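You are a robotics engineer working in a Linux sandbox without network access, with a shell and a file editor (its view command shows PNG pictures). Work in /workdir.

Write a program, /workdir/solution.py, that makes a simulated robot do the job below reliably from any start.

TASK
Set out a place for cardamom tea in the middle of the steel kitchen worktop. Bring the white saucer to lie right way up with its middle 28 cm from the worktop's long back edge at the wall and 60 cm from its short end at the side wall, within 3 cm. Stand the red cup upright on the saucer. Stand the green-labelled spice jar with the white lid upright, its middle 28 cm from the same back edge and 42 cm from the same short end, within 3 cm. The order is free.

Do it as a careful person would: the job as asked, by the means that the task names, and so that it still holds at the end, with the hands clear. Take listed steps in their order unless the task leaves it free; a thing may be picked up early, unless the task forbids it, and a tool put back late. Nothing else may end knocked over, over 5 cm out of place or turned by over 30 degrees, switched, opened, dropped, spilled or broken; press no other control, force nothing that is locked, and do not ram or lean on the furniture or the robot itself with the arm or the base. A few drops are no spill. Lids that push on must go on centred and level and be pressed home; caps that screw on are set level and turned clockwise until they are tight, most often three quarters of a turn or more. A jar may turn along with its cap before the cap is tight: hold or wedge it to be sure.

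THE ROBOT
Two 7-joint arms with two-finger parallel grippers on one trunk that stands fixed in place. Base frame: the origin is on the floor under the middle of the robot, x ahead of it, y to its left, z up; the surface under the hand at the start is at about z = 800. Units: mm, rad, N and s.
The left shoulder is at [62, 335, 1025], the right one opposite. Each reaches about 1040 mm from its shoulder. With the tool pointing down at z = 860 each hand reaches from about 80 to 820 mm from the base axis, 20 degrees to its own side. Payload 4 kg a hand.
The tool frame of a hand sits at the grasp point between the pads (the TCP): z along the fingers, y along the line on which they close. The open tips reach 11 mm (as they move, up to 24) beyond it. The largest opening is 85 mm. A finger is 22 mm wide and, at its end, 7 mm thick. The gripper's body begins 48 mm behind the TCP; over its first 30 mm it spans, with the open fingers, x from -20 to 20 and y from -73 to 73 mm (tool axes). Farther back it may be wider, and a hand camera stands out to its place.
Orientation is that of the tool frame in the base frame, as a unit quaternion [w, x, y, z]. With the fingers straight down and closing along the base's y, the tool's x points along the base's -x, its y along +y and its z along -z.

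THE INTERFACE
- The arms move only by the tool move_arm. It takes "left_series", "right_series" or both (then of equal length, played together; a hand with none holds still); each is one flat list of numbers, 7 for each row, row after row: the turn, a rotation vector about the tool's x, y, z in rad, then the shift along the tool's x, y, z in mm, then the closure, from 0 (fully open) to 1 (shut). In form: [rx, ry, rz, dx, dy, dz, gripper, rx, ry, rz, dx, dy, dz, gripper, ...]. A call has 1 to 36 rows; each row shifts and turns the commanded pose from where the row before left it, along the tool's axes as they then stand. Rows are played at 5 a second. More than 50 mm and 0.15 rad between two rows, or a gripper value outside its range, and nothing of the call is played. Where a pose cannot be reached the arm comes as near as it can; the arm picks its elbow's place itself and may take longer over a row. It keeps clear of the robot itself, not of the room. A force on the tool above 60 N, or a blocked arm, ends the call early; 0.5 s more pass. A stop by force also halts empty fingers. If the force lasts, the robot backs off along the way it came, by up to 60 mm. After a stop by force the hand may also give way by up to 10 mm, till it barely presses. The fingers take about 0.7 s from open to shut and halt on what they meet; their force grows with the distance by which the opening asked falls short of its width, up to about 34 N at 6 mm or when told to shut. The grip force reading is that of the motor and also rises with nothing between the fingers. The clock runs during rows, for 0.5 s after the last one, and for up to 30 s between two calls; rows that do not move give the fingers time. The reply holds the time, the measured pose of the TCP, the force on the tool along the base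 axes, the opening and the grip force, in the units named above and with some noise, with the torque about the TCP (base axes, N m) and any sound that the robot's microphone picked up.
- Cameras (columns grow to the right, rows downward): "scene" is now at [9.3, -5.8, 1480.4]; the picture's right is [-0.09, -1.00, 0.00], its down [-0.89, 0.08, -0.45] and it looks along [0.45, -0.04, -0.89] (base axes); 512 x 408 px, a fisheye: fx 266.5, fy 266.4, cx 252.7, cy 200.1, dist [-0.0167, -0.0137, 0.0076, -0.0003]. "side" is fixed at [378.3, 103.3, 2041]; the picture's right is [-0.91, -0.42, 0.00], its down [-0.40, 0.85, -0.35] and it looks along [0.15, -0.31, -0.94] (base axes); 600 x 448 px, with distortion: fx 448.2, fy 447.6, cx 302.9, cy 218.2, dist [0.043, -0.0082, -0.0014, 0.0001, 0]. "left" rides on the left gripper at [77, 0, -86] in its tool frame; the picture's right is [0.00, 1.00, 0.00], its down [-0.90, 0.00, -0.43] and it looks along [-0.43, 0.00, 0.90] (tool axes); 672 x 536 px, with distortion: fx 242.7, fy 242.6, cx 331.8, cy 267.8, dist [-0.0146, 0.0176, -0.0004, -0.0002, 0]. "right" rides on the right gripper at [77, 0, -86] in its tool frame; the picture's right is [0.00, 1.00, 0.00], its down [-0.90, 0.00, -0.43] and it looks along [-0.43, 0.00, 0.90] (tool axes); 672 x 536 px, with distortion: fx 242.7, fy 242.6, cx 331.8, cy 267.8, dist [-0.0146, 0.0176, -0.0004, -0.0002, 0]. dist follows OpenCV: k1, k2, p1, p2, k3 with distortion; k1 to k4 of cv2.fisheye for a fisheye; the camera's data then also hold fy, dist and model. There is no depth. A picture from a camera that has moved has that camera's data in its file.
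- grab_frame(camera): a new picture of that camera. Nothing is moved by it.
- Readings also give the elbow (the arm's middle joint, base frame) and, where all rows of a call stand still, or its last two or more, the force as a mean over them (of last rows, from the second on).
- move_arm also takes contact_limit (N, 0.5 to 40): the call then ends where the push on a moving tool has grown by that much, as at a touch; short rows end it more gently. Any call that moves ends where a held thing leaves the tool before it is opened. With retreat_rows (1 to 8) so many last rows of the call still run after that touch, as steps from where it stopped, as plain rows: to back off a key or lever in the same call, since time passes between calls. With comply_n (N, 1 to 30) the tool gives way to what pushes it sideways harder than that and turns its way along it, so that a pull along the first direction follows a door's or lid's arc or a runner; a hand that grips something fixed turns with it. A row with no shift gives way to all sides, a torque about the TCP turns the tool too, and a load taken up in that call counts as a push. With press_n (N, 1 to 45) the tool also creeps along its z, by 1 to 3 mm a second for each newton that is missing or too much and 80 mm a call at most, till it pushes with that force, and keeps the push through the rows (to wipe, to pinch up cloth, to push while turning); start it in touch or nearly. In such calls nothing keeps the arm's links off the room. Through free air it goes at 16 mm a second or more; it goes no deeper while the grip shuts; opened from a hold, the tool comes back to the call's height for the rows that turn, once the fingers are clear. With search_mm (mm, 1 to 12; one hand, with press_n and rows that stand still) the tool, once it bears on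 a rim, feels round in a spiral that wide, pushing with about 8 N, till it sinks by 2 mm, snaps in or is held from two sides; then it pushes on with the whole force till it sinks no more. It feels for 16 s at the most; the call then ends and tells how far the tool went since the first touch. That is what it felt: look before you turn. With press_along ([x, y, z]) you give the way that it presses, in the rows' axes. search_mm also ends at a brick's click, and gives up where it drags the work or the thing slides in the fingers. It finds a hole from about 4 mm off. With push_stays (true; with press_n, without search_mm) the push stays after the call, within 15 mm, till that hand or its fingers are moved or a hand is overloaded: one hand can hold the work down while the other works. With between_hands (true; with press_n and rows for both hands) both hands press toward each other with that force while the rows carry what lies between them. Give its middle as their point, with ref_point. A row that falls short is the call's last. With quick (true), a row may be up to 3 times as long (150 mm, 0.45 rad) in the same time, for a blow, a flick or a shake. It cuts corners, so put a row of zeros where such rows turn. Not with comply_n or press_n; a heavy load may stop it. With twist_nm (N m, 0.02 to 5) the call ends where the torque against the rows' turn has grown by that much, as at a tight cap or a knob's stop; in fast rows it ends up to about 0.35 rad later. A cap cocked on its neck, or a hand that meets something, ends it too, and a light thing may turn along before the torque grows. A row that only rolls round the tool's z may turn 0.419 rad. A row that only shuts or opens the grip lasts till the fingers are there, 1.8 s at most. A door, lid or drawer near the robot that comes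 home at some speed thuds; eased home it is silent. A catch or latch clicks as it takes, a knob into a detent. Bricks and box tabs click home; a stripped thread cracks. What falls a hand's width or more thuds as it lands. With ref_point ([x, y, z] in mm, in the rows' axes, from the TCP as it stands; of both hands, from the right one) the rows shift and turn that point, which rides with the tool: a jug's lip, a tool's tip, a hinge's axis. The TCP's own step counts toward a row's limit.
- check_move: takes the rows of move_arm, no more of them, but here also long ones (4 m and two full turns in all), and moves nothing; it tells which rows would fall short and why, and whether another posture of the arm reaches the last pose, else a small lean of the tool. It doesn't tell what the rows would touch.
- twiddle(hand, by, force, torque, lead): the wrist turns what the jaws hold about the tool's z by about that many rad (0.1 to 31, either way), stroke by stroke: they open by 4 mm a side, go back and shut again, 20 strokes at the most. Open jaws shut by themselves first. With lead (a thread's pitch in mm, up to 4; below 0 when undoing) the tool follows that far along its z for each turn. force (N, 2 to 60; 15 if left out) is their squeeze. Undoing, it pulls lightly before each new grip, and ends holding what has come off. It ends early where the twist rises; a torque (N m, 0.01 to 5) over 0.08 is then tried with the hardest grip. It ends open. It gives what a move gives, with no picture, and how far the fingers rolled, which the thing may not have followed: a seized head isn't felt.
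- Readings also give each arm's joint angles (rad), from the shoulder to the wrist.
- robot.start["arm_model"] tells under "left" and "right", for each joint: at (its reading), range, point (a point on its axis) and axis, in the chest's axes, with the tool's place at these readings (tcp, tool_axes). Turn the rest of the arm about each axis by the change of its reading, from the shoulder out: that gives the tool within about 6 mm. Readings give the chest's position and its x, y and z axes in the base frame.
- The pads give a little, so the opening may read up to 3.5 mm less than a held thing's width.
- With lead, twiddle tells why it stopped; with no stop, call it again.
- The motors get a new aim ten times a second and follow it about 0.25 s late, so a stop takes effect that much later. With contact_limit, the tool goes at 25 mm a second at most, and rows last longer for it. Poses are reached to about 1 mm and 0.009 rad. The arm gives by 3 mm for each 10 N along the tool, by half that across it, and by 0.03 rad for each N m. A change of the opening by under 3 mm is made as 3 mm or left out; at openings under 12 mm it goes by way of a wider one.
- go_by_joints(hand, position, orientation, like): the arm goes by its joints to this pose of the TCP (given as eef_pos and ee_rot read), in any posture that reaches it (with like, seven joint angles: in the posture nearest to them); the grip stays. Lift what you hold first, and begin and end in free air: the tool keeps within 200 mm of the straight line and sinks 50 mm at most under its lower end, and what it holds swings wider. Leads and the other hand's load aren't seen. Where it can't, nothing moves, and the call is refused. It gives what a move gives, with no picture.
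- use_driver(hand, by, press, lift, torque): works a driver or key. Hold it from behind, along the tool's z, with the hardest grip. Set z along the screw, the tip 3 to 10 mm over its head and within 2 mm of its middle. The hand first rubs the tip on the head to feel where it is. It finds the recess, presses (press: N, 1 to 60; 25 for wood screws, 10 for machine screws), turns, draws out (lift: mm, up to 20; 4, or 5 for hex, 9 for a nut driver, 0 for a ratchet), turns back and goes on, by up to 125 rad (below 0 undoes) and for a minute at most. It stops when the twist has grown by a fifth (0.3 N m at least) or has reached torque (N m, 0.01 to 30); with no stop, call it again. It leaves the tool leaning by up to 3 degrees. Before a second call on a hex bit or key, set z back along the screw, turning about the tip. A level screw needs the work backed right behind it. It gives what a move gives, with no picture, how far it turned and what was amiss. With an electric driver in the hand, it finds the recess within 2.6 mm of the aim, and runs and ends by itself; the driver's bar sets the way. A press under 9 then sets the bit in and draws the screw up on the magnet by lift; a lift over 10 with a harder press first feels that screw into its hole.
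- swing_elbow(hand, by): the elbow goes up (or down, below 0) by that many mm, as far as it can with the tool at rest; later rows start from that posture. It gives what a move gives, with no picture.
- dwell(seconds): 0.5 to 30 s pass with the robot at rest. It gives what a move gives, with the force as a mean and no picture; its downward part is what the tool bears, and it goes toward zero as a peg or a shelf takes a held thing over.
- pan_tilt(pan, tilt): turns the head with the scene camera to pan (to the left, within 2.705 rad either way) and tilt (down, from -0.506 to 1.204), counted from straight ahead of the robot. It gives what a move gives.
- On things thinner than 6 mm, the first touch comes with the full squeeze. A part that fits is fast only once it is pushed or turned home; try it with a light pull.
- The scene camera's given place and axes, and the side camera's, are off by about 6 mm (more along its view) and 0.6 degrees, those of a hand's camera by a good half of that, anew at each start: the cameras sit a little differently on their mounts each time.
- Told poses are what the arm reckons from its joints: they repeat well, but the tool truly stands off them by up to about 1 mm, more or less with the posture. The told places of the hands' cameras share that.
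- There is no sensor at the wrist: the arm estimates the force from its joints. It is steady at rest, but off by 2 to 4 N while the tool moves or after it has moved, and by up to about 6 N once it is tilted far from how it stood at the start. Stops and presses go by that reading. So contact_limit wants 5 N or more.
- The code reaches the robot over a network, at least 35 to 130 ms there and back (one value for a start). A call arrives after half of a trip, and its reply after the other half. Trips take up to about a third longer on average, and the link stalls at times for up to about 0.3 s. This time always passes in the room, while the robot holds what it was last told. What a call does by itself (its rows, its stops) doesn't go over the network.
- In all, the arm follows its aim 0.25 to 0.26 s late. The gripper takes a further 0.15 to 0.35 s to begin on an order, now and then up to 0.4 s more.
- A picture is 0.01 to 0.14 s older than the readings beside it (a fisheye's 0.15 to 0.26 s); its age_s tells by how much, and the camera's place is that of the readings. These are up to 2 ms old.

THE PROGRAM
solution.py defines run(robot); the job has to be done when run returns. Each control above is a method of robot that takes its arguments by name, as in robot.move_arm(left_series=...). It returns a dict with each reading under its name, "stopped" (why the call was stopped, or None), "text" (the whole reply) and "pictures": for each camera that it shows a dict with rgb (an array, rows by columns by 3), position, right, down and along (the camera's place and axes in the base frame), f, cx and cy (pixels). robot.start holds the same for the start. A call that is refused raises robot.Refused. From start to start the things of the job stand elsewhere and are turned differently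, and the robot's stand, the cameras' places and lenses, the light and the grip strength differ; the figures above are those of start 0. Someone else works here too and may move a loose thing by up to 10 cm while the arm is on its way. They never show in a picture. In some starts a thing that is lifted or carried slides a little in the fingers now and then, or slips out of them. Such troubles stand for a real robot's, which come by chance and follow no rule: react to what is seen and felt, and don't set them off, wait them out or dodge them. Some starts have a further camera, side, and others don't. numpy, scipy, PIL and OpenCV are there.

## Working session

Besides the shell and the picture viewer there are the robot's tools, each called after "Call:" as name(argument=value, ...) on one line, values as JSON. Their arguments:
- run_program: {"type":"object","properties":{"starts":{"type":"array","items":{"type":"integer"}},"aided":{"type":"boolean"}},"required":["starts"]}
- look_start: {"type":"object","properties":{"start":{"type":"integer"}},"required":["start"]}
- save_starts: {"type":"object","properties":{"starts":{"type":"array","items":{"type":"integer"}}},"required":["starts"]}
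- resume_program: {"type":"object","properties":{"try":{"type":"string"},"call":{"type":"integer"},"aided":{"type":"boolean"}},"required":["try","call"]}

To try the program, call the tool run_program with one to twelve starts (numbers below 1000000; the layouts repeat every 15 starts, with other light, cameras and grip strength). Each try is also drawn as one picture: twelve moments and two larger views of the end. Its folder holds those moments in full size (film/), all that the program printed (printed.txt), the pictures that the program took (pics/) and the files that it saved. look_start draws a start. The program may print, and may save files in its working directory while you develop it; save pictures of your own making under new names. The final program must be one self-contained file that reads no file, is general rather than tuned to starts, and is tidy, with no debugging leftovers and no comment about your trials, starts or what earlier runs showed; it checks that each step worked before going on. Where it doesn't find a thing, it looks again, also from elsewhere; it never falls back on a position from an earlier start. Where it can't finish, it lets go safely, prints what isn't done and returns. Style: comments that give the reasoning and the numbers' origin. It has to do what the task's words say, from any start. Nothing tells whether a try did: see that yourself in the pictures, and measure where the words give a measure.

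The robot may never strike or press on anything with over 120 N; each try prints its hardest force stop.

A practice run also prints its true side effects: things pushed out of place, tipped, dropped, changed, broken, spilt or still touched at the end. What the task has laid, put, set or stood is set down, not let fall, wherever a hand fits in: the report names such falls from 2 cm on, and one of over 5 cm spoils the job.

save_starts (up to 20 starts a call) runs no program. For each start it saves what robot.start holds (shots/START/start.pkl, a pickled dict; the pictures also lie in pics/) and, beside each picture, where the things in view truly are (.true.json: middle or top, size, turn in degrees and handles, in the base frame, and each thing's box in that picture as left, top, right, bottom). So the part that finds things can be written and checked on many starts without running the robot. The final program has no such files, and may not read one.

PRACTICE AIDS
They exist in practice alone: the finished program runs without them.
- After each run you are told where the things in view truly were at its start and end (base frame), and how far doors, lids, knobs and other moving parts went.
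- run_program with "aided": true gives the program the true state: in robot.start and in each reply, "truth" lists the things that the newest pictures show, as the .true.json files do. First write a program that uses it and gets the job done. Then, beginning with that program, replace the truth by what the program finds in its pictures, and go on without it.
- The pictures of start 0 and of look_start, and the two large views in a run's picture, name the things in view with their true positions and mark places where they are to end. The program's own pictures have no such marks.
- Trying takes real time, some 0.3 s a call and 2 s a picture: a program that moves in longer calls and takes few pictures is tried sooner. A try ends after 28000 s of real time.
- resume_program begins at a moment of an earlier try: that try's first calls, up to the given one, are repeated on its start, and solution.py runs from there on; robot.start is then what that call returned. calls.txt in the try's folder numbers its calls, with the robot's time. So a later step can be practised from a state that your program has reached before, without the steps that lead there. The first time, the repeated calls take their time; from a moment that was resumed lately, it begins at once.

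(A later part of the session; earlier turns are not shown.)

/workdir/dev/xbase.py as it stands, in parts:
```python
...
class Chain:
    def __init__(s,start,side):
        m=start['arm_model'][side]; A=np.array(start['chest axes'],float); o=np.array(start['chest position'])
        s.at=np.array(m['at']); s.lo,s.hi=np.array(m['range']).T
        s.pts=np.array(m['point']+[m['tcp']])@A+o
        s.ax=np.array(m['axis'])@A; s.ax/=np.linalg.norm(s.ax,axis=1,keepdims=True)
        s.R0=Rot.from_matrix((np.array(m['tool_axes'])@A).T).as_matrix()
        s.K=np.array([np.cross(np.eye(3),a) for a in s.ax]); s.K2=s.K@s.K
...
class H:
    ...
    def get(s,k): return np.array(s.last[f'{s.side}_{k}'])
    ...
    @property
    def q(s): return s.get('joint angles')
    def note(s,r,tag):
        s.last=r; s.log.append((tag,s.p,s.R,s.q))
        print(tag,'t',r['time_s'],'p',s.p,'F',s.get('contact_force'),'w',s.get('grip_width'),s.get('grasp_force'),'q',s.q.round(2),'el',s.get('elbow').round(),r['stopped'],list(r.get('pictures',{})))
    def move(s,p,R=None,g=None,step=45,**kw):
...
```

View /workdir/pics/o.png

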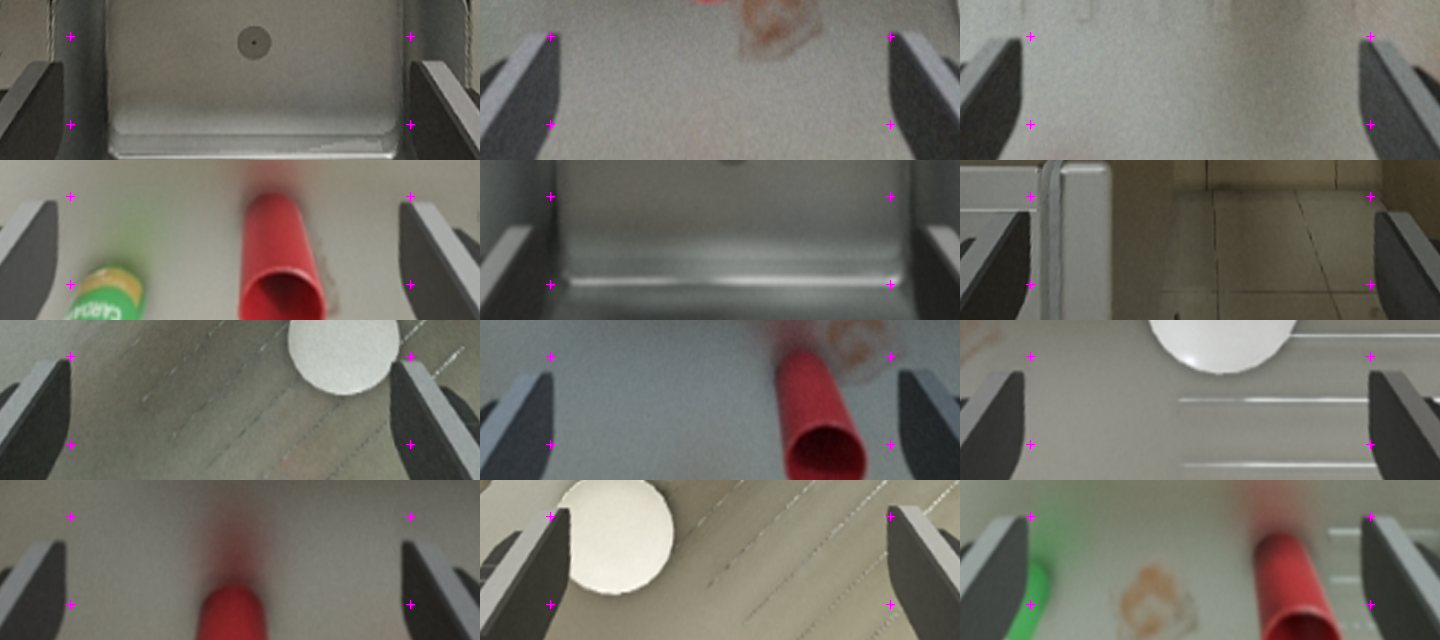

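```bash
mkdir -p /workdir/src; cd /workdir/src; cat > 10_head.py <<'E'
"""Set out a place for cardamom tea: the saucer, the red cup on it, the spice jar beside it.

The program finds the corner where the worktop meets its two walls and measures the goals from
it.  It finds the things by fitting their outlines to its pictures.  Each move is tried on a model
of the arm and the kitchen before it is made, and checked by camera afterwards; whatever is not
at its goal is planned afresh from what is seen.

Units are mm, rad and N.  Points are in the robot's base frame unless they are called (u, v):
u is the distance from the side wall, v the distance from the back wall.
"""
from collections import namedtuple

import cv2
import numpy as np
from scipy import ndimage
from scipy.spatial.transform import Rotation

UP = np.array([0.0, 0.0, 1.0])

# From the task: the height of the worktop, the goals as (u, v) and their tolerance.
TOP = 800.0
GOALS = {"saucer": (600.0, 280.0), "jar": (420.0, 280.0)}
TOLERANCE = 30.0

# The kitchen's built-in furniture, measured in pictures from the corner of the walls.
DEPTH = 530.0               # from the back wall to the worktop's front edge
SINK = (1080.0, 1520.0)     # u of the basin's two ends
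# What the arms keep off, as boxes (u0, v0, z0, u1, v1, z1) rounded outward.
FAR = 4000.0
COUNTER = (0, 0, 0, 2100, DEPTH, TOP)
FURNITURE = np.array([
    (-FAR, -FAR, 0, 0, FAR, FAR),         # side wall
    (-FAR, -FAR, 0, FAR, 0, FAR),         # back wall
    (0, 0, 1435, FAR, 335, FAR),          # wall cupboards with their knobs
    (855, 0, 1370, FAR, 365, 1480),       # dish rack
    (900, 320, 1265, 1140, 380, 1460),    # towel on the rack
    (1020, 0, 1000, 1100, 80, 1230),      # intercom
    (1200, 0, TOP, 1600, 280, 1050),      # tap and washing-up things
    (0, 1070, 0, 620, 1750, 915),         # fridge
], float)

# Every thing is round.  Its profile is (height, radius at the foot, radius at the top).
PROFILES = {"saucer": (16.0, 57.5, 57.5), "cup": (90.0, 26.0, 33.5),
            "jar": (90.0, 34.0, 36.0), "bottle": (170.0, 26.0, 26.0)}
JOB = ("jar", "saucer", "cup")    # the soap bottle is only an obstacle
SAUCER_FLOOR = 4.0                # height of the dish's floor, felt with a fingertip

# The gripper, from its description.
OPEN = 85.0
FINGER_HALF_WIDTH = 11.0

# A thing's pose: the middle of its foot, its axis, and how far off (mm) that may be.
Pose = namedtuple("Pose", "foot axis error")


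class Setback(Exception):
    """A step did not go as planned; the scene has to be looked at and planned for again."""


def norm(v):
    return np.linalg.norm(v, axis=-1)


def unit(v):
    return v / (norm(v)[..., None] + 1e-12)


def dot(a, b):
    return np.sum(a * b, axis=-1)


def level(heading):
    """The horizontal unit vector with this heading."""
    return np.stack([np.cos(heading), np.sin(heading), np.zeros_like(heading)], -1)


def heading_of(v):
    return np.arctan2(v[..., 1], v[..., 0])


def wrap(angle):
    return (angle + np.pi) % (2 * np.pi) - np.pi


def turn_between(a, b):
    """The rotation vector, in base axes, that takes orientation a to b."""
    return Rotation.from_matrix(b @ np.swapaxes(a, -1, -2)).as_rotvec()


def turned(turn, axes):
    return Rotation.from_rotvec(turn).as_matrix() @ axes


def combinations(*values):
    """Every combination of the values, as one flat array for each argument."""
    return [grid.ravel() for grid in np.meshgrid(*values, indexing="ij")]


def tip_reach(opening):
    """How far the fingertips lie beyond the TCP.  They swing on 57 mm links, which gives the
    stated 11 mm when open and 24 mm when shut."""
    return np.sqrt(57.0 ** 2 - (opening / 2 - 6.0) ** 2) - 32.7


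class Worktop:
    """The worktop's frame: the corner of the walls, and the heading of u."""

    def __init__(self, corner, heading, error):
        self.corner = np.array([corner[0], corner[1], 0.0])
        self.heading = heading
        self.error = error
        self.axes = np.array([level(heading), level(heading + np.pi / 2), UP])

    def point(self, u, v, z=TOP):
        return self.corner + np.stack(np.broadcast_arrays(u, v, z), -1) @ self.axes

    def local(self, points):
        return (points - self.corner) @ self.axes.T


E
cat > 20_arm.py <<'E'
# ---------------------------------------------------------------------------------------------
# The arms
# ---------------------------------------------------------------------------------------------

def hand_balls(opening):
    """The hand and wrist as balls (x, y, z, radius) in the tool frame, the fingers first."""
    tip, half = tip_reach(opening), opening / 2
    sides = (-1, 1)
    balls = [(x, s * (half + 4), tip - back, 6)
             for s in sides for x in (-5, 5) for back in (5, 16, 27)]                # pads
    balls += [(0, s * (half + 13), tip - 44, 15) for s in sides]                     # knuckles
    balls += [(0, y, -68, 21) for y in (-53, -26, 0, 26, 53)]                        # linkage
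    balls += [(0, s * 42, -92, 23) for s in sides]
    balls += [(0, 0, z, 41) for z in (-100, -130, -160, -195, -230)]                 # body, wrist
    balls += [(0, 0, -268, 50)]
    balls += [(80, 0, -98, 33)] + [(55, s * 25, -160, 28) for s in sides]            # cameras
    return np.array(balls, float)


FINGER_BALLS = 14    # pads and knuckles
GRIP_BALLS = 22      # and the linkage and the front of the body, which close in on a held thing


class Arm:
    """One arm: a model that works on many postures at once, its readings and its commands."""

    def __init__(self, robot, side, readings):
        self.robot, self.side, self.readings = robot, side, readings
        model = robot.start["arm_model"][side]
        chest = np.array(robot.start["chest axes"], float)
        self.zero = np.array(model["at"])
        self.low, self.high = np.array(model["range"]).T
        self.links = (np.array(model["point"] + [model["tcp"]]) @ chest
                      + robot.start["chest position"])
        self.spindles = unit(np.array(model["axis"]) @ chest)
        self.tool = Rotation.from_matrix((np.array(model["tool_axes"]) @ chest).T).as_matrix()
        self.skews = np.array([np.cross(np.eye(3), axis) for axis in self.spindles])
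        self.shoulder = self.links[1]
        # Rows count from the commanded pose, which is not told, so it is kept track of here.
        self.aim = (self.position, self.axes)
        self.asked_opening = min(self.opening, OPEN)

    def reading(self, name):
        return np.array(self.readings[f"{self.side}_{name}"], float)

    @property
    def position(self):
        return self.reading("eef_pos")

    @property
    def axes(self):
        return Rotation.from_quat(np.roll(self.reading("ee_rot"), -1)).as_matrix()

    @property
    def joints(self):
        return self.reading("joint angles")

    @property
    def opening(self):
        return float(self.reading("grip_width"))

    def forward(self, joints):
        """For n postures: the joints' and the TCP's places, the joints' axes, the tool's axes."""
        change = (np.atleast_2d(joints) - self.zero)[..., None, None]
        n = len(change)
        frame = np.broadcast_to(np.eye(3), (n, 3, 3))
        places, spindles = np.empty((n, 8, 3)), np.empty((n, 7, 3))
        places[:, 0] = self.links[0]
        for j, skew in enumerate(self.skews):
            spindles[:, j] = frame @ self.spindles[j]
            frame = frame @ (np.eye(3) + np.sin(change[:, j]) * skew
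                             + (1 - np.cos(change[:, j])) * (skew @ skew))
            places[:, j + 1] = places[:, j] + frame @ (self.links[j + 1] - self.links[j])
        return places, spindles, frame @ self.tool

    def inverse(self, position, axes, joints, rounds):
        """Reach the poses by the least joint motion, as the arm itself does under move_arm.
        Returns the postures and by how much they miss, a radian counting as 300 mm."""
        for remaining in range(rounds, -1, -1):
            places, spindles, tool = self.forward(joints)
            miss = np.hstack([(position - places[:, 7]) / 300, turn_between(tool, axes)])
            if remaining:
                effect = np.dstack([np.cross(spindles, places[:, 7:] - places[:, :7]) / 300,
                                    spindles])
                damped = np.swapaxes(effect, 1, 2) @ effect + 1e-3 * np.eye(6)
                step = (effect @ np.linalg.solve(damped, miss[..., None]))[..., 0]
                step /= np.maximum(1, np.abs(step).max(1, keepdims=True) / 0.4)
                joints = np.clip(joints + step, self.low, self.high)
        return joints, 300 * norm(miss)

    def posture(self, heading, lean, bend, wrist, swivel=0.0, twist=0.0, roll=0.0):
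        """Joint angles for an arm that points along a heading with its elbow up.  The two arms
        are mirrored, so the joints that turn about the links count opposite ways."""
        sign = np.sign(self.spindles[0, 2])
        return np.stack(np.broadcast_arrays(sign * (heading + swivel), lean, sign * swivel, bend,
                                            sign * twist, wrist, sign * roll), -1)

    def slack(self, joints):
        """The least distance of a joint from the end of its range."""
        return np.minimum(joints - self.low, self.high - joints).min(-1)

    def balls(self, joints, opening):
        """Centres (n, m, 3) and radii (m) of balls that cover the arm, the hand's first."""
        places, _, tool = self.forward(joints)
        hand = hand_balls(opening)
        centres = [places[:, 7:] + hand[:, :3] @ np.swapaxes(tool, 1, 2)]
        # The links are about 90 mm thick and thicker at the joints; the radii add 10 mm, by
        # which the elbow may differ from its forecast.
        for start, end, shares in ((5, 3, (0, 0.2, 0.4, 0.6, 0.8)), (3, 1, (0, 0.2, 0.4, 0.6, 0.8, 1))):
            span = places[:, end] - places[:, start]
            centres.append(places[:, start, None] + np.array(shares)[:, None] * span[:, None])
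        radii = np.r_[hand[:, 3], 65, 60, 52, 58, 70, 80, 72, 58, 58, 65, 70]
        return np.concatenate(centres, 1), radii

    def follow(self, poses, opening=None, speed=150.0, **options):
        """Take the tool through poses (position, axes) in straight lines, at a speed in mm/s.
        Returns why the arm stopped short, or None."""
        if opening is not None:
            self.asked_opening = opening
        closure = 1 - self.asked_opening / OPEN
        position, axes = self.aim
        rows, passed = [], [self.aim]
        for goal, goal_axes in poses:
            shift, turn = goal - position, turn_between(axes, goal_axes)
            # Five rows a second; 400 mm to the radian keeps turns under the rows' 0.15 rad.
            count = int(max(norm(shift), 400 * norm(turn)) * 5 / speed) + 1
            for _ in range(count):
                rows.append([*(turn @ axes / count), *(shift @ axes / count), closure])
                position, axes = position + shift / count, turned(turn / count, axes)
                passed.append((position, axes))
        stopped = None
        for batch in np.array_split(np.array(rows), (len(rows) + 35) // 36):
            reply = self.robot.move_arm(**{f"{self.side}_series": batch.ravel().tolist()},
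                                        **options)
            self.readings.update(reply)
            stopped = reply["stopped"]
            if stopped:
                break
        if not stopped and norm(position - self.position) > 10:
            stopped = "the arm fell short"
        if stopped:
            position = self.position
            axes = min(passed, key=lambda pose: norm(pose[0] - position)
                       + 400 * norm(turn_between(pose[1], self.axes)))[1]
        self.aim = (position, axes)
        return stopped

    def shift(self, by, **options):
        return self.follow([(self.aim[0] + by, self.aim[1])], **options)

    def grip(self, opening):
        """Drive the fingers to an opening; a row that does nothing else waits for them."""
        self.follow([self.aim], opening)

    def swing(self, joints):
        """Go to a posture by the joints.  Returns why that failed, or None."""
        places, _, tool = self.forward(joints)
        position, axes = places[0, 7], tool[0]
        try:
            reply = self.robot.go_by_joints(
                hand=self.side, position=position.tolist(), like=joints.tolist(),
                orientation=np.roll(Rotation.from_matrix(axes).as_quat(), 1).tolist())
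        except self.robot.Refused as refusal:
            return str(refusal)
        self.readings.update(reply)
        self.aim = (self.position, self.axes) if reply["stopped"] else (position, axes)
        return reply["stopped"]


E
cd /workdir; cat dev/xbase.py - > solution.py <<'E'
def run(robot):
    D=[robot.start]
    for pan in (-0.9,0,0.9):
        r=robot.pan_tilt(pan=pan,tilt=0.8); 
        if pan==0: print(list(r.get('pictures',{})),r['time_s'],r['head pan, tilt'])
        g=robot.grab_frame(camera='scene'); r['pictures']=g['pictures']; D.append(r)
    robot.dwell(seconds=1); D.append(robot.grab_frame(camera='scene'))
    pickle.dump([dict(d) for d in D],open('log.pkl','wb'))
E
```

```text
(no output)
```

Call:
run_program(starts=[20,21,22,26], aided=true)

```text
start 20: the program ran to its end; ended at 8 s after 8 calls; force stops 0; side effects: dish cloth is still touched; picture: runs/003_start20/film.png
truly, at the start (base frame, mm): saucer middle [128.0, 748.0, 808.0], turned 103.0 degrees; kitchen counter top [550.0, 780.0, 800.0], turned 0.0 degrees; cup middle [325.0, 825.0, 845.0], turned 41.0 degrees; cardamom jar middle [603.0, 565.0, 845.0], turned -93.0 degrees; intercom handset middle [40.0, 997.0, 1120.0], turned 0.0 degrees; hand soap bottle middle [360.0, 970.0, 885.0], turned 0.0 degrees; dish cloth middle [53.0, 714.0, 1380.0], its own corners [[-36.0, 682.0, 1380.0], [159.0, 693.0, 1370.0], [90.0, 808.0, 1337.0], [-52.0, 701.0, 1292.0]], 34% lying open; kitchen tap lever middle [-281.0, 947.0, 844.0], turned to -0.0 degrees (shut 0.0, open 55.0)
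truly, at the end (base frame, mm): saucer middle [128.0, 748.0, 808.0], turned 103.0 degrees; kitchen counter top [550.0, 780.0, 800.0], turned 0.0 degrees; cup middle [325.0, 825.0, 845.0], turned 41.0 degrees; cardamom jar middle [603.0, 565.0, 845.0], turned -93.0 degrees; intercom handset middle [40.0, 997.0, 1120.0], turned 0.0 degrees; hand soap bottle middle [360.0, 970.0, 885.0], turned 0.0 degrees; dish cloth middle [53.0, 714.0, 1380.0], its own corners [[-36.0, 682.0, 1380.0], [159.0, 693.0, 1370.0], [90.0, 808.0, 1337.0], [-52.0, 701.0, 1292.0]], 34% lying open; kitchen tap lever middle [-281.0, 947.0, 844.0], turned to -0.0 degrees (shut 0.0, open 55.0)
truly, parts that move: kitchen tap lever turns from 0 (shut) to 55 (open) degrees: -0 at the start, -0 to -0 on the way, -0 at the end
[] 4.3 [-0.002, 0.799]

start 21: the program ran to its end; ended at 7 s after 8 calls; force stops 0; side effects: none; picture: runs/003_start21/film.png
truly, at the start (base frame, mm): saucer middle [590.0, 458.0, 808.0], turned -44.0 degrees; kitchen counter top [870.0, 163.0, 800.0], turned -45.0 degrees; cup middle [752.0, 81.0, 845.0], turned 136.0 degrees; cardamom jar middle [940.0, -180.0, 845.0], turned -19.0 degrees; dish cloth middle [482.0, 446.0, 1373.0], its own corners [[395.0, 509.0, 1374.0], [545.0, 366.0, 1397.0], [564.0, 370.0, 1276.0], [412.0, 527.0, 1276.0]], 18% lying open; intercom handset middle [663.0, 677.0, 1120.0], turned -45.0 degrees
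truly, at the end (base frame, mm): saucer middle [590.0, 458.0, 808.0], turned -44.0 degrees; kitchen counter top [870.0, 163.0, 800.0], turned -45.0 degrees; cup middle [752.0, 81.0, 845.0], turned 136.0 degrees; cardamom jar middle [940.0, -180.0, 845.0], turned -19.0 degrees; dish cloth middle [482.0, 446.0, 1373.0], its own corners [[395.0, 509.0, 1374.0], [545.0, 366.0, 1397.0], [564.0, 370.0, 1276.0], [412.0, 527.0, 1276.0]], 18% lying open; intercom handset middle [663.0, 677.0, 1120.0], turned -45.0 degrees
[] 3.5 [-0.002, 0.798]

start 22: the program ran to its end; ended at 7 s after 8 calls; force stops 0; side effects: none; picture: runs/003_start22/film.png
truly, at the start (base frame, mm): saucer middle [724.0, -72.0, 808.0], turned 91.0 degrees; kitchen counter top [730.0, -300.0, 800.0], turned -90.0 degrees; cup middle [670.0, -356.0, 845.0], turned 0.0 degrees; cardamom jar middle [678.0, -805.0, 845.0], turned -1.0 degrees; dish cloth middle [657.0, 174.0, 1373.0], its own corners [[640.0, 280.0, 1374.0], [645.0, 73.0, 1397.0], [661.0, 62.0, 1276.0], [664.0, 281.0, 1276.0]], 18% lying open
truly, at the end (base frame, mm): saucer middle [724.0, -72.0, 808.0], turned 91.0 degrees; kitchen counter top [730.0, -300.0, 800.0], turned -90.0 degrees; cup middle [670.0, -356.0, 845.0], turned 0.0 degrees; cardamom jar middle [678.0, -805.0, 845.0], turned -1.0 degrees; dish cloth middle [657.0, 174.0, 1373.0], its own corners [[640.0, 280.0, 1374.0], [645.0, 73.0, 1397.0], [661.0, 62.0, 1276.0], [664.0, 281.0, 1276.0]], 18% lying open
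[] 3.3 [-0.002, 0.799]

start 26: the program ran to its end; ended at 7 s after 8 calls; force stops 0; side effects: none; picture: runs/003_start26/film.png
truly, at the start (base frame, mm): saucer middle [631.0, -184.0, 808.0], turned 107.0 degrees; kitchen counter top [780.0, -550.0, 800.0], turned -90.0 degrees; cup middle [626.0, -412.0, 845.0], turned 94.0 degrees; cardamom jar middle [657.0, -688.0, 845.0], turned 65.0 degrees; dish cloth middle [707.0, -76.0, 1373.0], its own corners [[690.0, 30.0, 1374.0], [695.0, -177.0, 1397.0], [711.0, -188.0, 1276.0], [714.0, 31.0, 1276.0]], 18% lying open; cup middle [755.0, 105.0, 1423.0], turned -90.0 degrees
truly, at the end (base frame, mm): saucer middle [631.0, -184.0, 808.0], turned 107.0 degrees; kitchen counter top [780.0, -550.0, 800.0], turned -90.0 degrees; cup middle [626.0, -412.0, 845.0], turned 94.0 degrees; cardamom jar middle [657.0, -688.0, 845.0], turned 65.0 degrees; dish cloth middle [707.0, -76.0, 1373.0], its own corners [[690.0, 30.0, 1374.0], [695.0, -177.0, 1397.0], [711.0, -188.0, 1276.0], [714.0, 31.0, 1276.0]], 18% lying open; cup middle [755.0, 105.0, 1423.0], turned -90.0 degrees
[] 3.2 [0.0, 0.801]
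```

```bash
ls /workdir/runs; df -h /workdir | tail -1
```

```text
002_start0
003_start20
003_start21
003_start22
003_start26
/dev/vda        252G  1.6G   80G   2% /
```

```bash
cd /workdir/runs/003_start20; ls pics film | tr '\n' ' '; python -c "
from PIL import Image
import glob
f=sorted(glob.glob('pics/*scene.png'))
M=Image.new('RGB',(1500,500))
M.paste(Image.open(f[-1]).crop((20,0,220,200)).resize((500,500),Image.LANCZOS),(0,0))
M.paste(Image.open(sorted(glob.glob('film/*'))[-1]).resize((500,400),Image.LANCZOS),(500,0))
M.paste(Image.open('pics/000_side.png').resize((500,400),Image.LANCZOS),(1000,0))
M.save('/workdir/pics/o.png')
import pickle
D=pickle.load(open('log.pkl','rb'))
for d in D[:4]: print(d['left_eef_pos'],d['left_joint angles'],d['left_elbow'],d['left_contact_force'])
print([t for t in D[-1]['truth'] if 'cloth' in t['name']])
"
```

```text
film: 00_0s.png 01_0s.png 02_3s.png 03_3s.png 04_4s.png 05_4s.png 06_6s.png 07_6s.png 08_8s.png 09_8s.png 10_8s.png 11_8s.png  pics: 000_left.json 000_left.png 000_right.json 000_right.png 000_scene.json 000_scene.png 000_side.json 000_side.png 002_scene.json 002_scene.png 004_scene.json 004_scene.png 006_scene.json 006_scene.png 008_scene.json 008_scene.png [68.4, 805.5, 992.0] [-1.197, 0.466, 0.555, 1.485, -0.251, 1.26, -1.36] [124.0, 511.0, 1399.1] [0.0, 0.0, 0.0]
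[68.4, 805.5, 992.0] [-1.197, 0.466, 0.555, 1.485, -0.251, 1.26, -1.36] [124.0, 511.0, 1399.1] [0.0, -0.1, 0.1]
[68.4, 805.5, 992.0] [-1.197, 0.466, 0.555, 1.485, -0.251, 1.26, -1.36] [124.0, 511.0, 1399.1] [0.0, -0.1, 0.1]
[68.3, 805.5, 992.0] [-1.197, 0.466, 0.555, 1.485, -0.251, 1.26, -1.36] [124.0, 511.0, 1399.1] [-0.1, 0.0, 0.1]
[{'name': 'dish cloth', 'centre': [53.0, 714.0, 1380.0], 'corners': [[90.0, 808.0, 1337.0], [-52.0, 701.0, 1292.0], [-40.0, 681.0, 1408.0], [181.0, 715.0, 1416.0]], 'top_z': 1452.0, 'own_corners': [[-36.0, 682.0, 1380.0], [159.0, 693.0, 1370.0], [90.0, 808.0, 1337.0], [-52.0, 701.0, 1292.0]], 'lies_open': 0.34}]
```

View /workdir/pics/o.png

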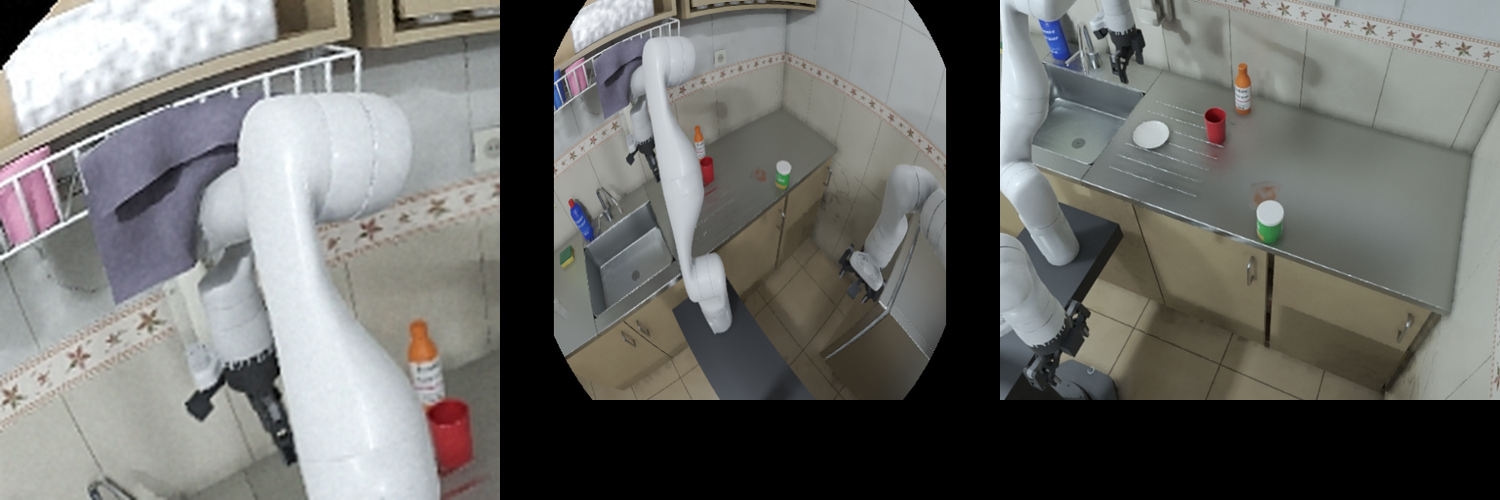

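```bash
cd /workdir/src; cat > 30_view.py <<'E'
# ---------------------------------------------------------------------------------------------
# Pictures
# ---------------------------------------------------------------------------------------------

class View:
    """A picture with its camera's geometry, its colour channels and the robot masked out."""

    def __init__(self, name, picture, arms, mount_shift=np.zeros(3)):
        self.name = name
        self.position = np.array(picture["position"], float)
        self.axes = unit(np.array([picture["right"], picture["down"], picture["along"]], float))
        self.focal = np.array([picture["f"], picture.get("fy", picture["f"])])
        self.centre = np.array([picture["cx"], picture["cy"]])
        self.lens = np.array(picture.get("dist", np.zeros(5)), float)
        self.fisheye = picture.get("model") == "fisheye"
        self.on_hand = name in arms
        # The stated errors of the camera's place (mm) and aim (rad).
        self.place_error, self.aim_error = (2.0, 0.006) if self.on_hand else (8.0, 0.012)
        if self.on_hand:
            self.position = self.position + arms[name].axes @ mount_shift

        # Ratios and logarithms do not change with the exposure; the added grey levels keep the
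        # grain of dark pixels from passing for colour.
        r, g, b = cv2.split(cv2.GaussianBlur(np.asarray(picture["rgb"], np.float32), (0, 0), 0.6))
        total = r + g + b + 30
        self.channels = {
            "light": np.log(total),
            "red": (r - 2 * g + np.minimum(g, b)) / total,    # orange gives about nothing
            "green": (g - np.maximum(r, b)) / total,
            "label": (g - b) / total,                         # green and yellow alike
            "warm": (r - b) / total,
            "orange": np.minimum(r - g, 1.5 * (g - b)) / total,
        }
        self.free = self.unhidden(total, arms)

    def project(self, points):
        """Pixels (column, row) of points; far outside the picture for those behind the lens."""
        x, y, z = np.moveaxis((points - self.position) @ self.axes.T, -1, 0)
        k = self.lens
        if self.fisheye:
            off_axis = np.hypot(x, y) + 1e-9
            angle = np.arctan2(off_axis, z)
            scale = angle * np.polyval([*k[3::-1], 1], angle ** 2) / off_axis
            x, y = x * scale, y * scale
        else:
            x, y = x / np.maximum(z, 1), y / np.maximum(z, 1)
            r2 = np.minimum(x * x + y * y, 5)
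            scale = 1 + r2 * (k[0] + r2 * (k[1] + r2 * k[4]))
            x, y = (x * scale + 2 * k[2] * x * y + k[3] * (r2 + 2 * x * x),
                    y * scale + 2 * k[3] * x * y + k[2] * (r2 + 2 * y * y))
        return np.where((z > 1)[..., None], np.stack([x, y], -1) * self.focal + self.centre, -1e4)

    def locate(self, pixel, z):
        """The point at height z that is seen at a pixel."""
        matrix = np.array([[self.focal[0], 0, self.centre[0]],
                           [0, self.focal[1], self.centre[1]], [0, 0, 1]])
        undistort = cv2.fisheye.undistortPoints if self.fisheye else cv2.undistortPoints
        ray = np.append(undistort(np.array([[pixel]], float), matrix, self.lens), 1) @ self.axes
        return self.position + ray * (z - self.position[2]) / min(ray[2], -1e-3)

    def unhidden(self, total, arms):
        """1 where a pixel shows the room, 0 where it shows the robot or the fisheye's black rim."""
        free = np.ones(total.shape, np.uint8)
        if self.fisheye:
            free = cv2.erode((cv2.blur(total, (9, 9)) > 50).astype(np.uint8), np.ones((15, 15)))
        for side, arm in arms.items():
            if side == self.name:
                outlines = [self.project(arm.position + part @ arm.axes.T)
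                            for part in gripper_parts(arm.opening)]
            else:
                centres, radii = arm.balls(arm.joints, arm.opening)
                outlines = self.project(centres[0, :, None] + radii[:, None, None]
                                        * ring(unit(centres[0] - self.position), 12))
            for outline in outlines:
                if np.abs(outline).max() < 5000:
                    cv2.fillConvexPoly(free, cv2.convexHull(outline.astype(np.int32)), 0)
        return free.astype(np.float32)

    @staticmethod
    def read(image, pixels):
        """The image's values at pixels of any shape (..., m, 2); 0 outside it."""
        flat = pixels.reshape(-1, *pixels.shape[-2:]).astype(np.float32)
        return cv2.remap(image, flat, None, cv2.INTER_LINEAR).reshape(pixels.shape[:-1])

    def sample(self, channel, points):
        """A channel's values at points, and which of the points can be seen."""
        pixels = self.project(points)
        return self.read(self.channels[channel], pixels), self.read(self.free, pixels) > 0.99

    def pixel_size(self, point):
        return norm(point - self.position) / self.focal[0]

    def error_at(self, point):
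        """How far the camera's errors may shift a point along the worktop; more at a low angle."""
        distance = norm(point - self.position)
        slant = distance / max(self.position[2] - point[2], 20.0)
        return (self.place_error + self.aim_error * distance) * slant


def ring(axes, count):
    """For n axes, unit vectors (n, count, 3) spread evenly round each."""
    first = unit(np.cross(axes, [0.6, 0.3, 0.74]))[:, None]    # any vector off the usual axes
    second = np.cross(axes[:, None], first)
    angles = np.linspace(0, 2 * np.pi, count, endpoint=False)[:, None]
    return first * np.cos(angles) + second * np.sin(angles)


def gripper_parts(opening):
    """Corners, in the tool frame, of blocks that cover what a hand camera sees of its gripper."""
    tip, half = tip_reach(opening), opening / 2
    blocks = [(14, [(half - 2.5, tip + 2), (half + 10, tip + 2),
                    (half + 12, tip - 40), (half - 2.5, tip - 40)]),                   # pad
              (17, [(half - 1, tip - 34), (half + 27, tip - 42), (72, -72), (half, -72)]),  # link
              (21, [(half - 2, tip - 40), (half + 16, tip - 40), (24, -80), (4, -80)]),     # lever
              (33, [(0, -58), (24, -58), (30, -85), (0, -85)])]                        # palm
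    return [np.array([(x, side * y, z) for y, z in corners for x in (-width, width)])
            for width, corners in blocks for side in (-1, 1)]


E
cat > ../dev/build.sh <<'E'
#!/bin/sh
# build.sh [suffix]: core.py for offline tests; solution.py = core (+ dev suffix)
cd /workdir; cat src/*.py > dev/core.py
if [ -n "$1" ]; then [ "$1" = final ] && cp dev/core.py solution.py || cat dev/core.py "$@" > solution.py; fi
E
chmod +x ../dev/build.sh; cd ../dev; ./build.sh; cat > off.py <<'E'
from core import *
import lib,pickle,glob,json,time
from PIL import Image
np.set_printoptions(suppress=True,linewidth=170,precision=2)
class FR:
    def __init__(s,st): s.start=st
def mkarms(st,rd=None):
    rd=dict(st,**(rd or {})); return {k:Arm(FR(st),k,rd) for k in ('left','right')}
def true_top(s):
    o,A=lib.frame(s); return Worktop(o,heading_of(A[0]),0)
def grid(ims,cols,w=None,name='o'):
    if w: ims=[cv2.resize(i,(w,int(w*ims[0].shape[0]/ims[0].shape[1])),interpolation=cv2.INTER_AREA) for i in ims]
    ims=list(ims)+[ims[0]*0]*(-len(ims)%cols)
    Image.fromarray(np.vstack([np.hstack(ims[i:i+cols]) for i in range(0,len(ims),cols)])).save(f'/workdir/pics/{name}.png')
def showmask(v,rgb):
    im=rgb.copy(); cv2.drawContours(im,cv2.findContours((v.free<.5).astype(np.uint8),cv2.RETR_LIST,1)[0],-1,(255,0,255),1); return im
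E
cat > t5.py <<'E'
from off import *
ims=[]
for s,c in [(1,'scene'),(5,'side'),(3,'right'),(12,'scene'),(1,'side')]:
    st=lib.start(s);v=View(c,st['pictures'][c],mkarms(st)); ims.append(showmask(v,st['pictures'][c]['rgb']))
L=pickle.load(open('../runs/002_start0/log.pkl','rb'))[5]
p=json.load(open('../runs/002_start0/pics/011_right.json'));p['rgb']=np.array(Image.open('../runs/002_start0/pics/011_right.png'))
v=View('right',p,mkarms(lib.start(0),{'right_eef_pos':L[1],'right_ee_rot':Rotation.from_matrix(L[2]).as_quat(scalar_first=True),'right_joint angles':L[3],'right_grip_width':21.5}));ims.append(showmask(v,p['rgb']))
grid(ims,3,520)
E
python t5.py
```

```text
(no output)
```

View /workdir/pics/o.png

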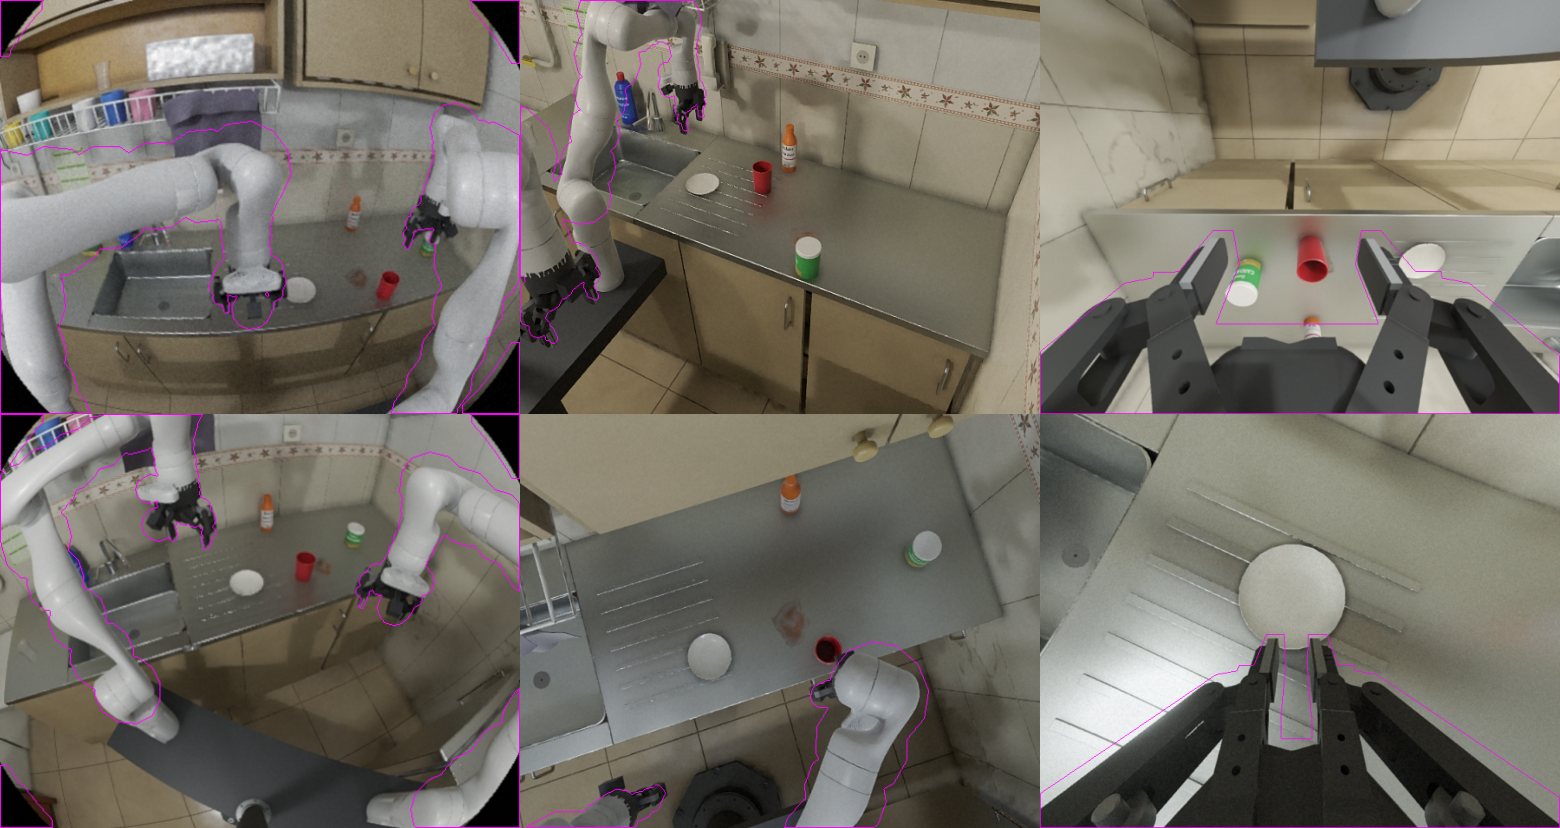

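```bash
cd /workdir/dev; cat > t6.py <<'E'
from off import *
ims=[]
for s in (20,21,22,26):
    D=pickle.load(open(f'../runs/003_start{s}/log.pkl','rb')); top=true_top(s)
    V=[View('scene',d['pictures']['scene'],mkarms(D[0],d)) for d in D[1:4]]
    u,v=np.meshgrid(np.arange(2300,-400,-5.),np.arange(-250,1000,5.)); P=top.point(u,v)
    for ch,k in (('light',170),('warm',900),('red',1500)):
        S=[w.sample(ch,P) for w in V]; n=sum(m for _,m in S); a=sum(x*m for x,m in S)/np.maximum(n,1)
        ims.append(np.where(n>0,np.clip((a-np.median(a[n>0]))*k+128,0,255),0).astype(np.uint8))
    a,b=[cv2.cvtColor(d['pictures']['scene']['rgb'],7).astype(float) for d in D[3:5]];print(cv2.phaseCorrelate(a,b))
grid(ims,3)
E
python t6.py
```

```text
((0.10013594807585946, -0.0021493270991186364), 0.9875649433975627)
((0.21082727378004051, 0.01851618311980019), 0.9726584737787118)
((0.08825102003439156, 0.018858600790167657), 0.992711867747785)
((0.007905883229085475, 0.001397653901534568), 0.9996171623093596)
```

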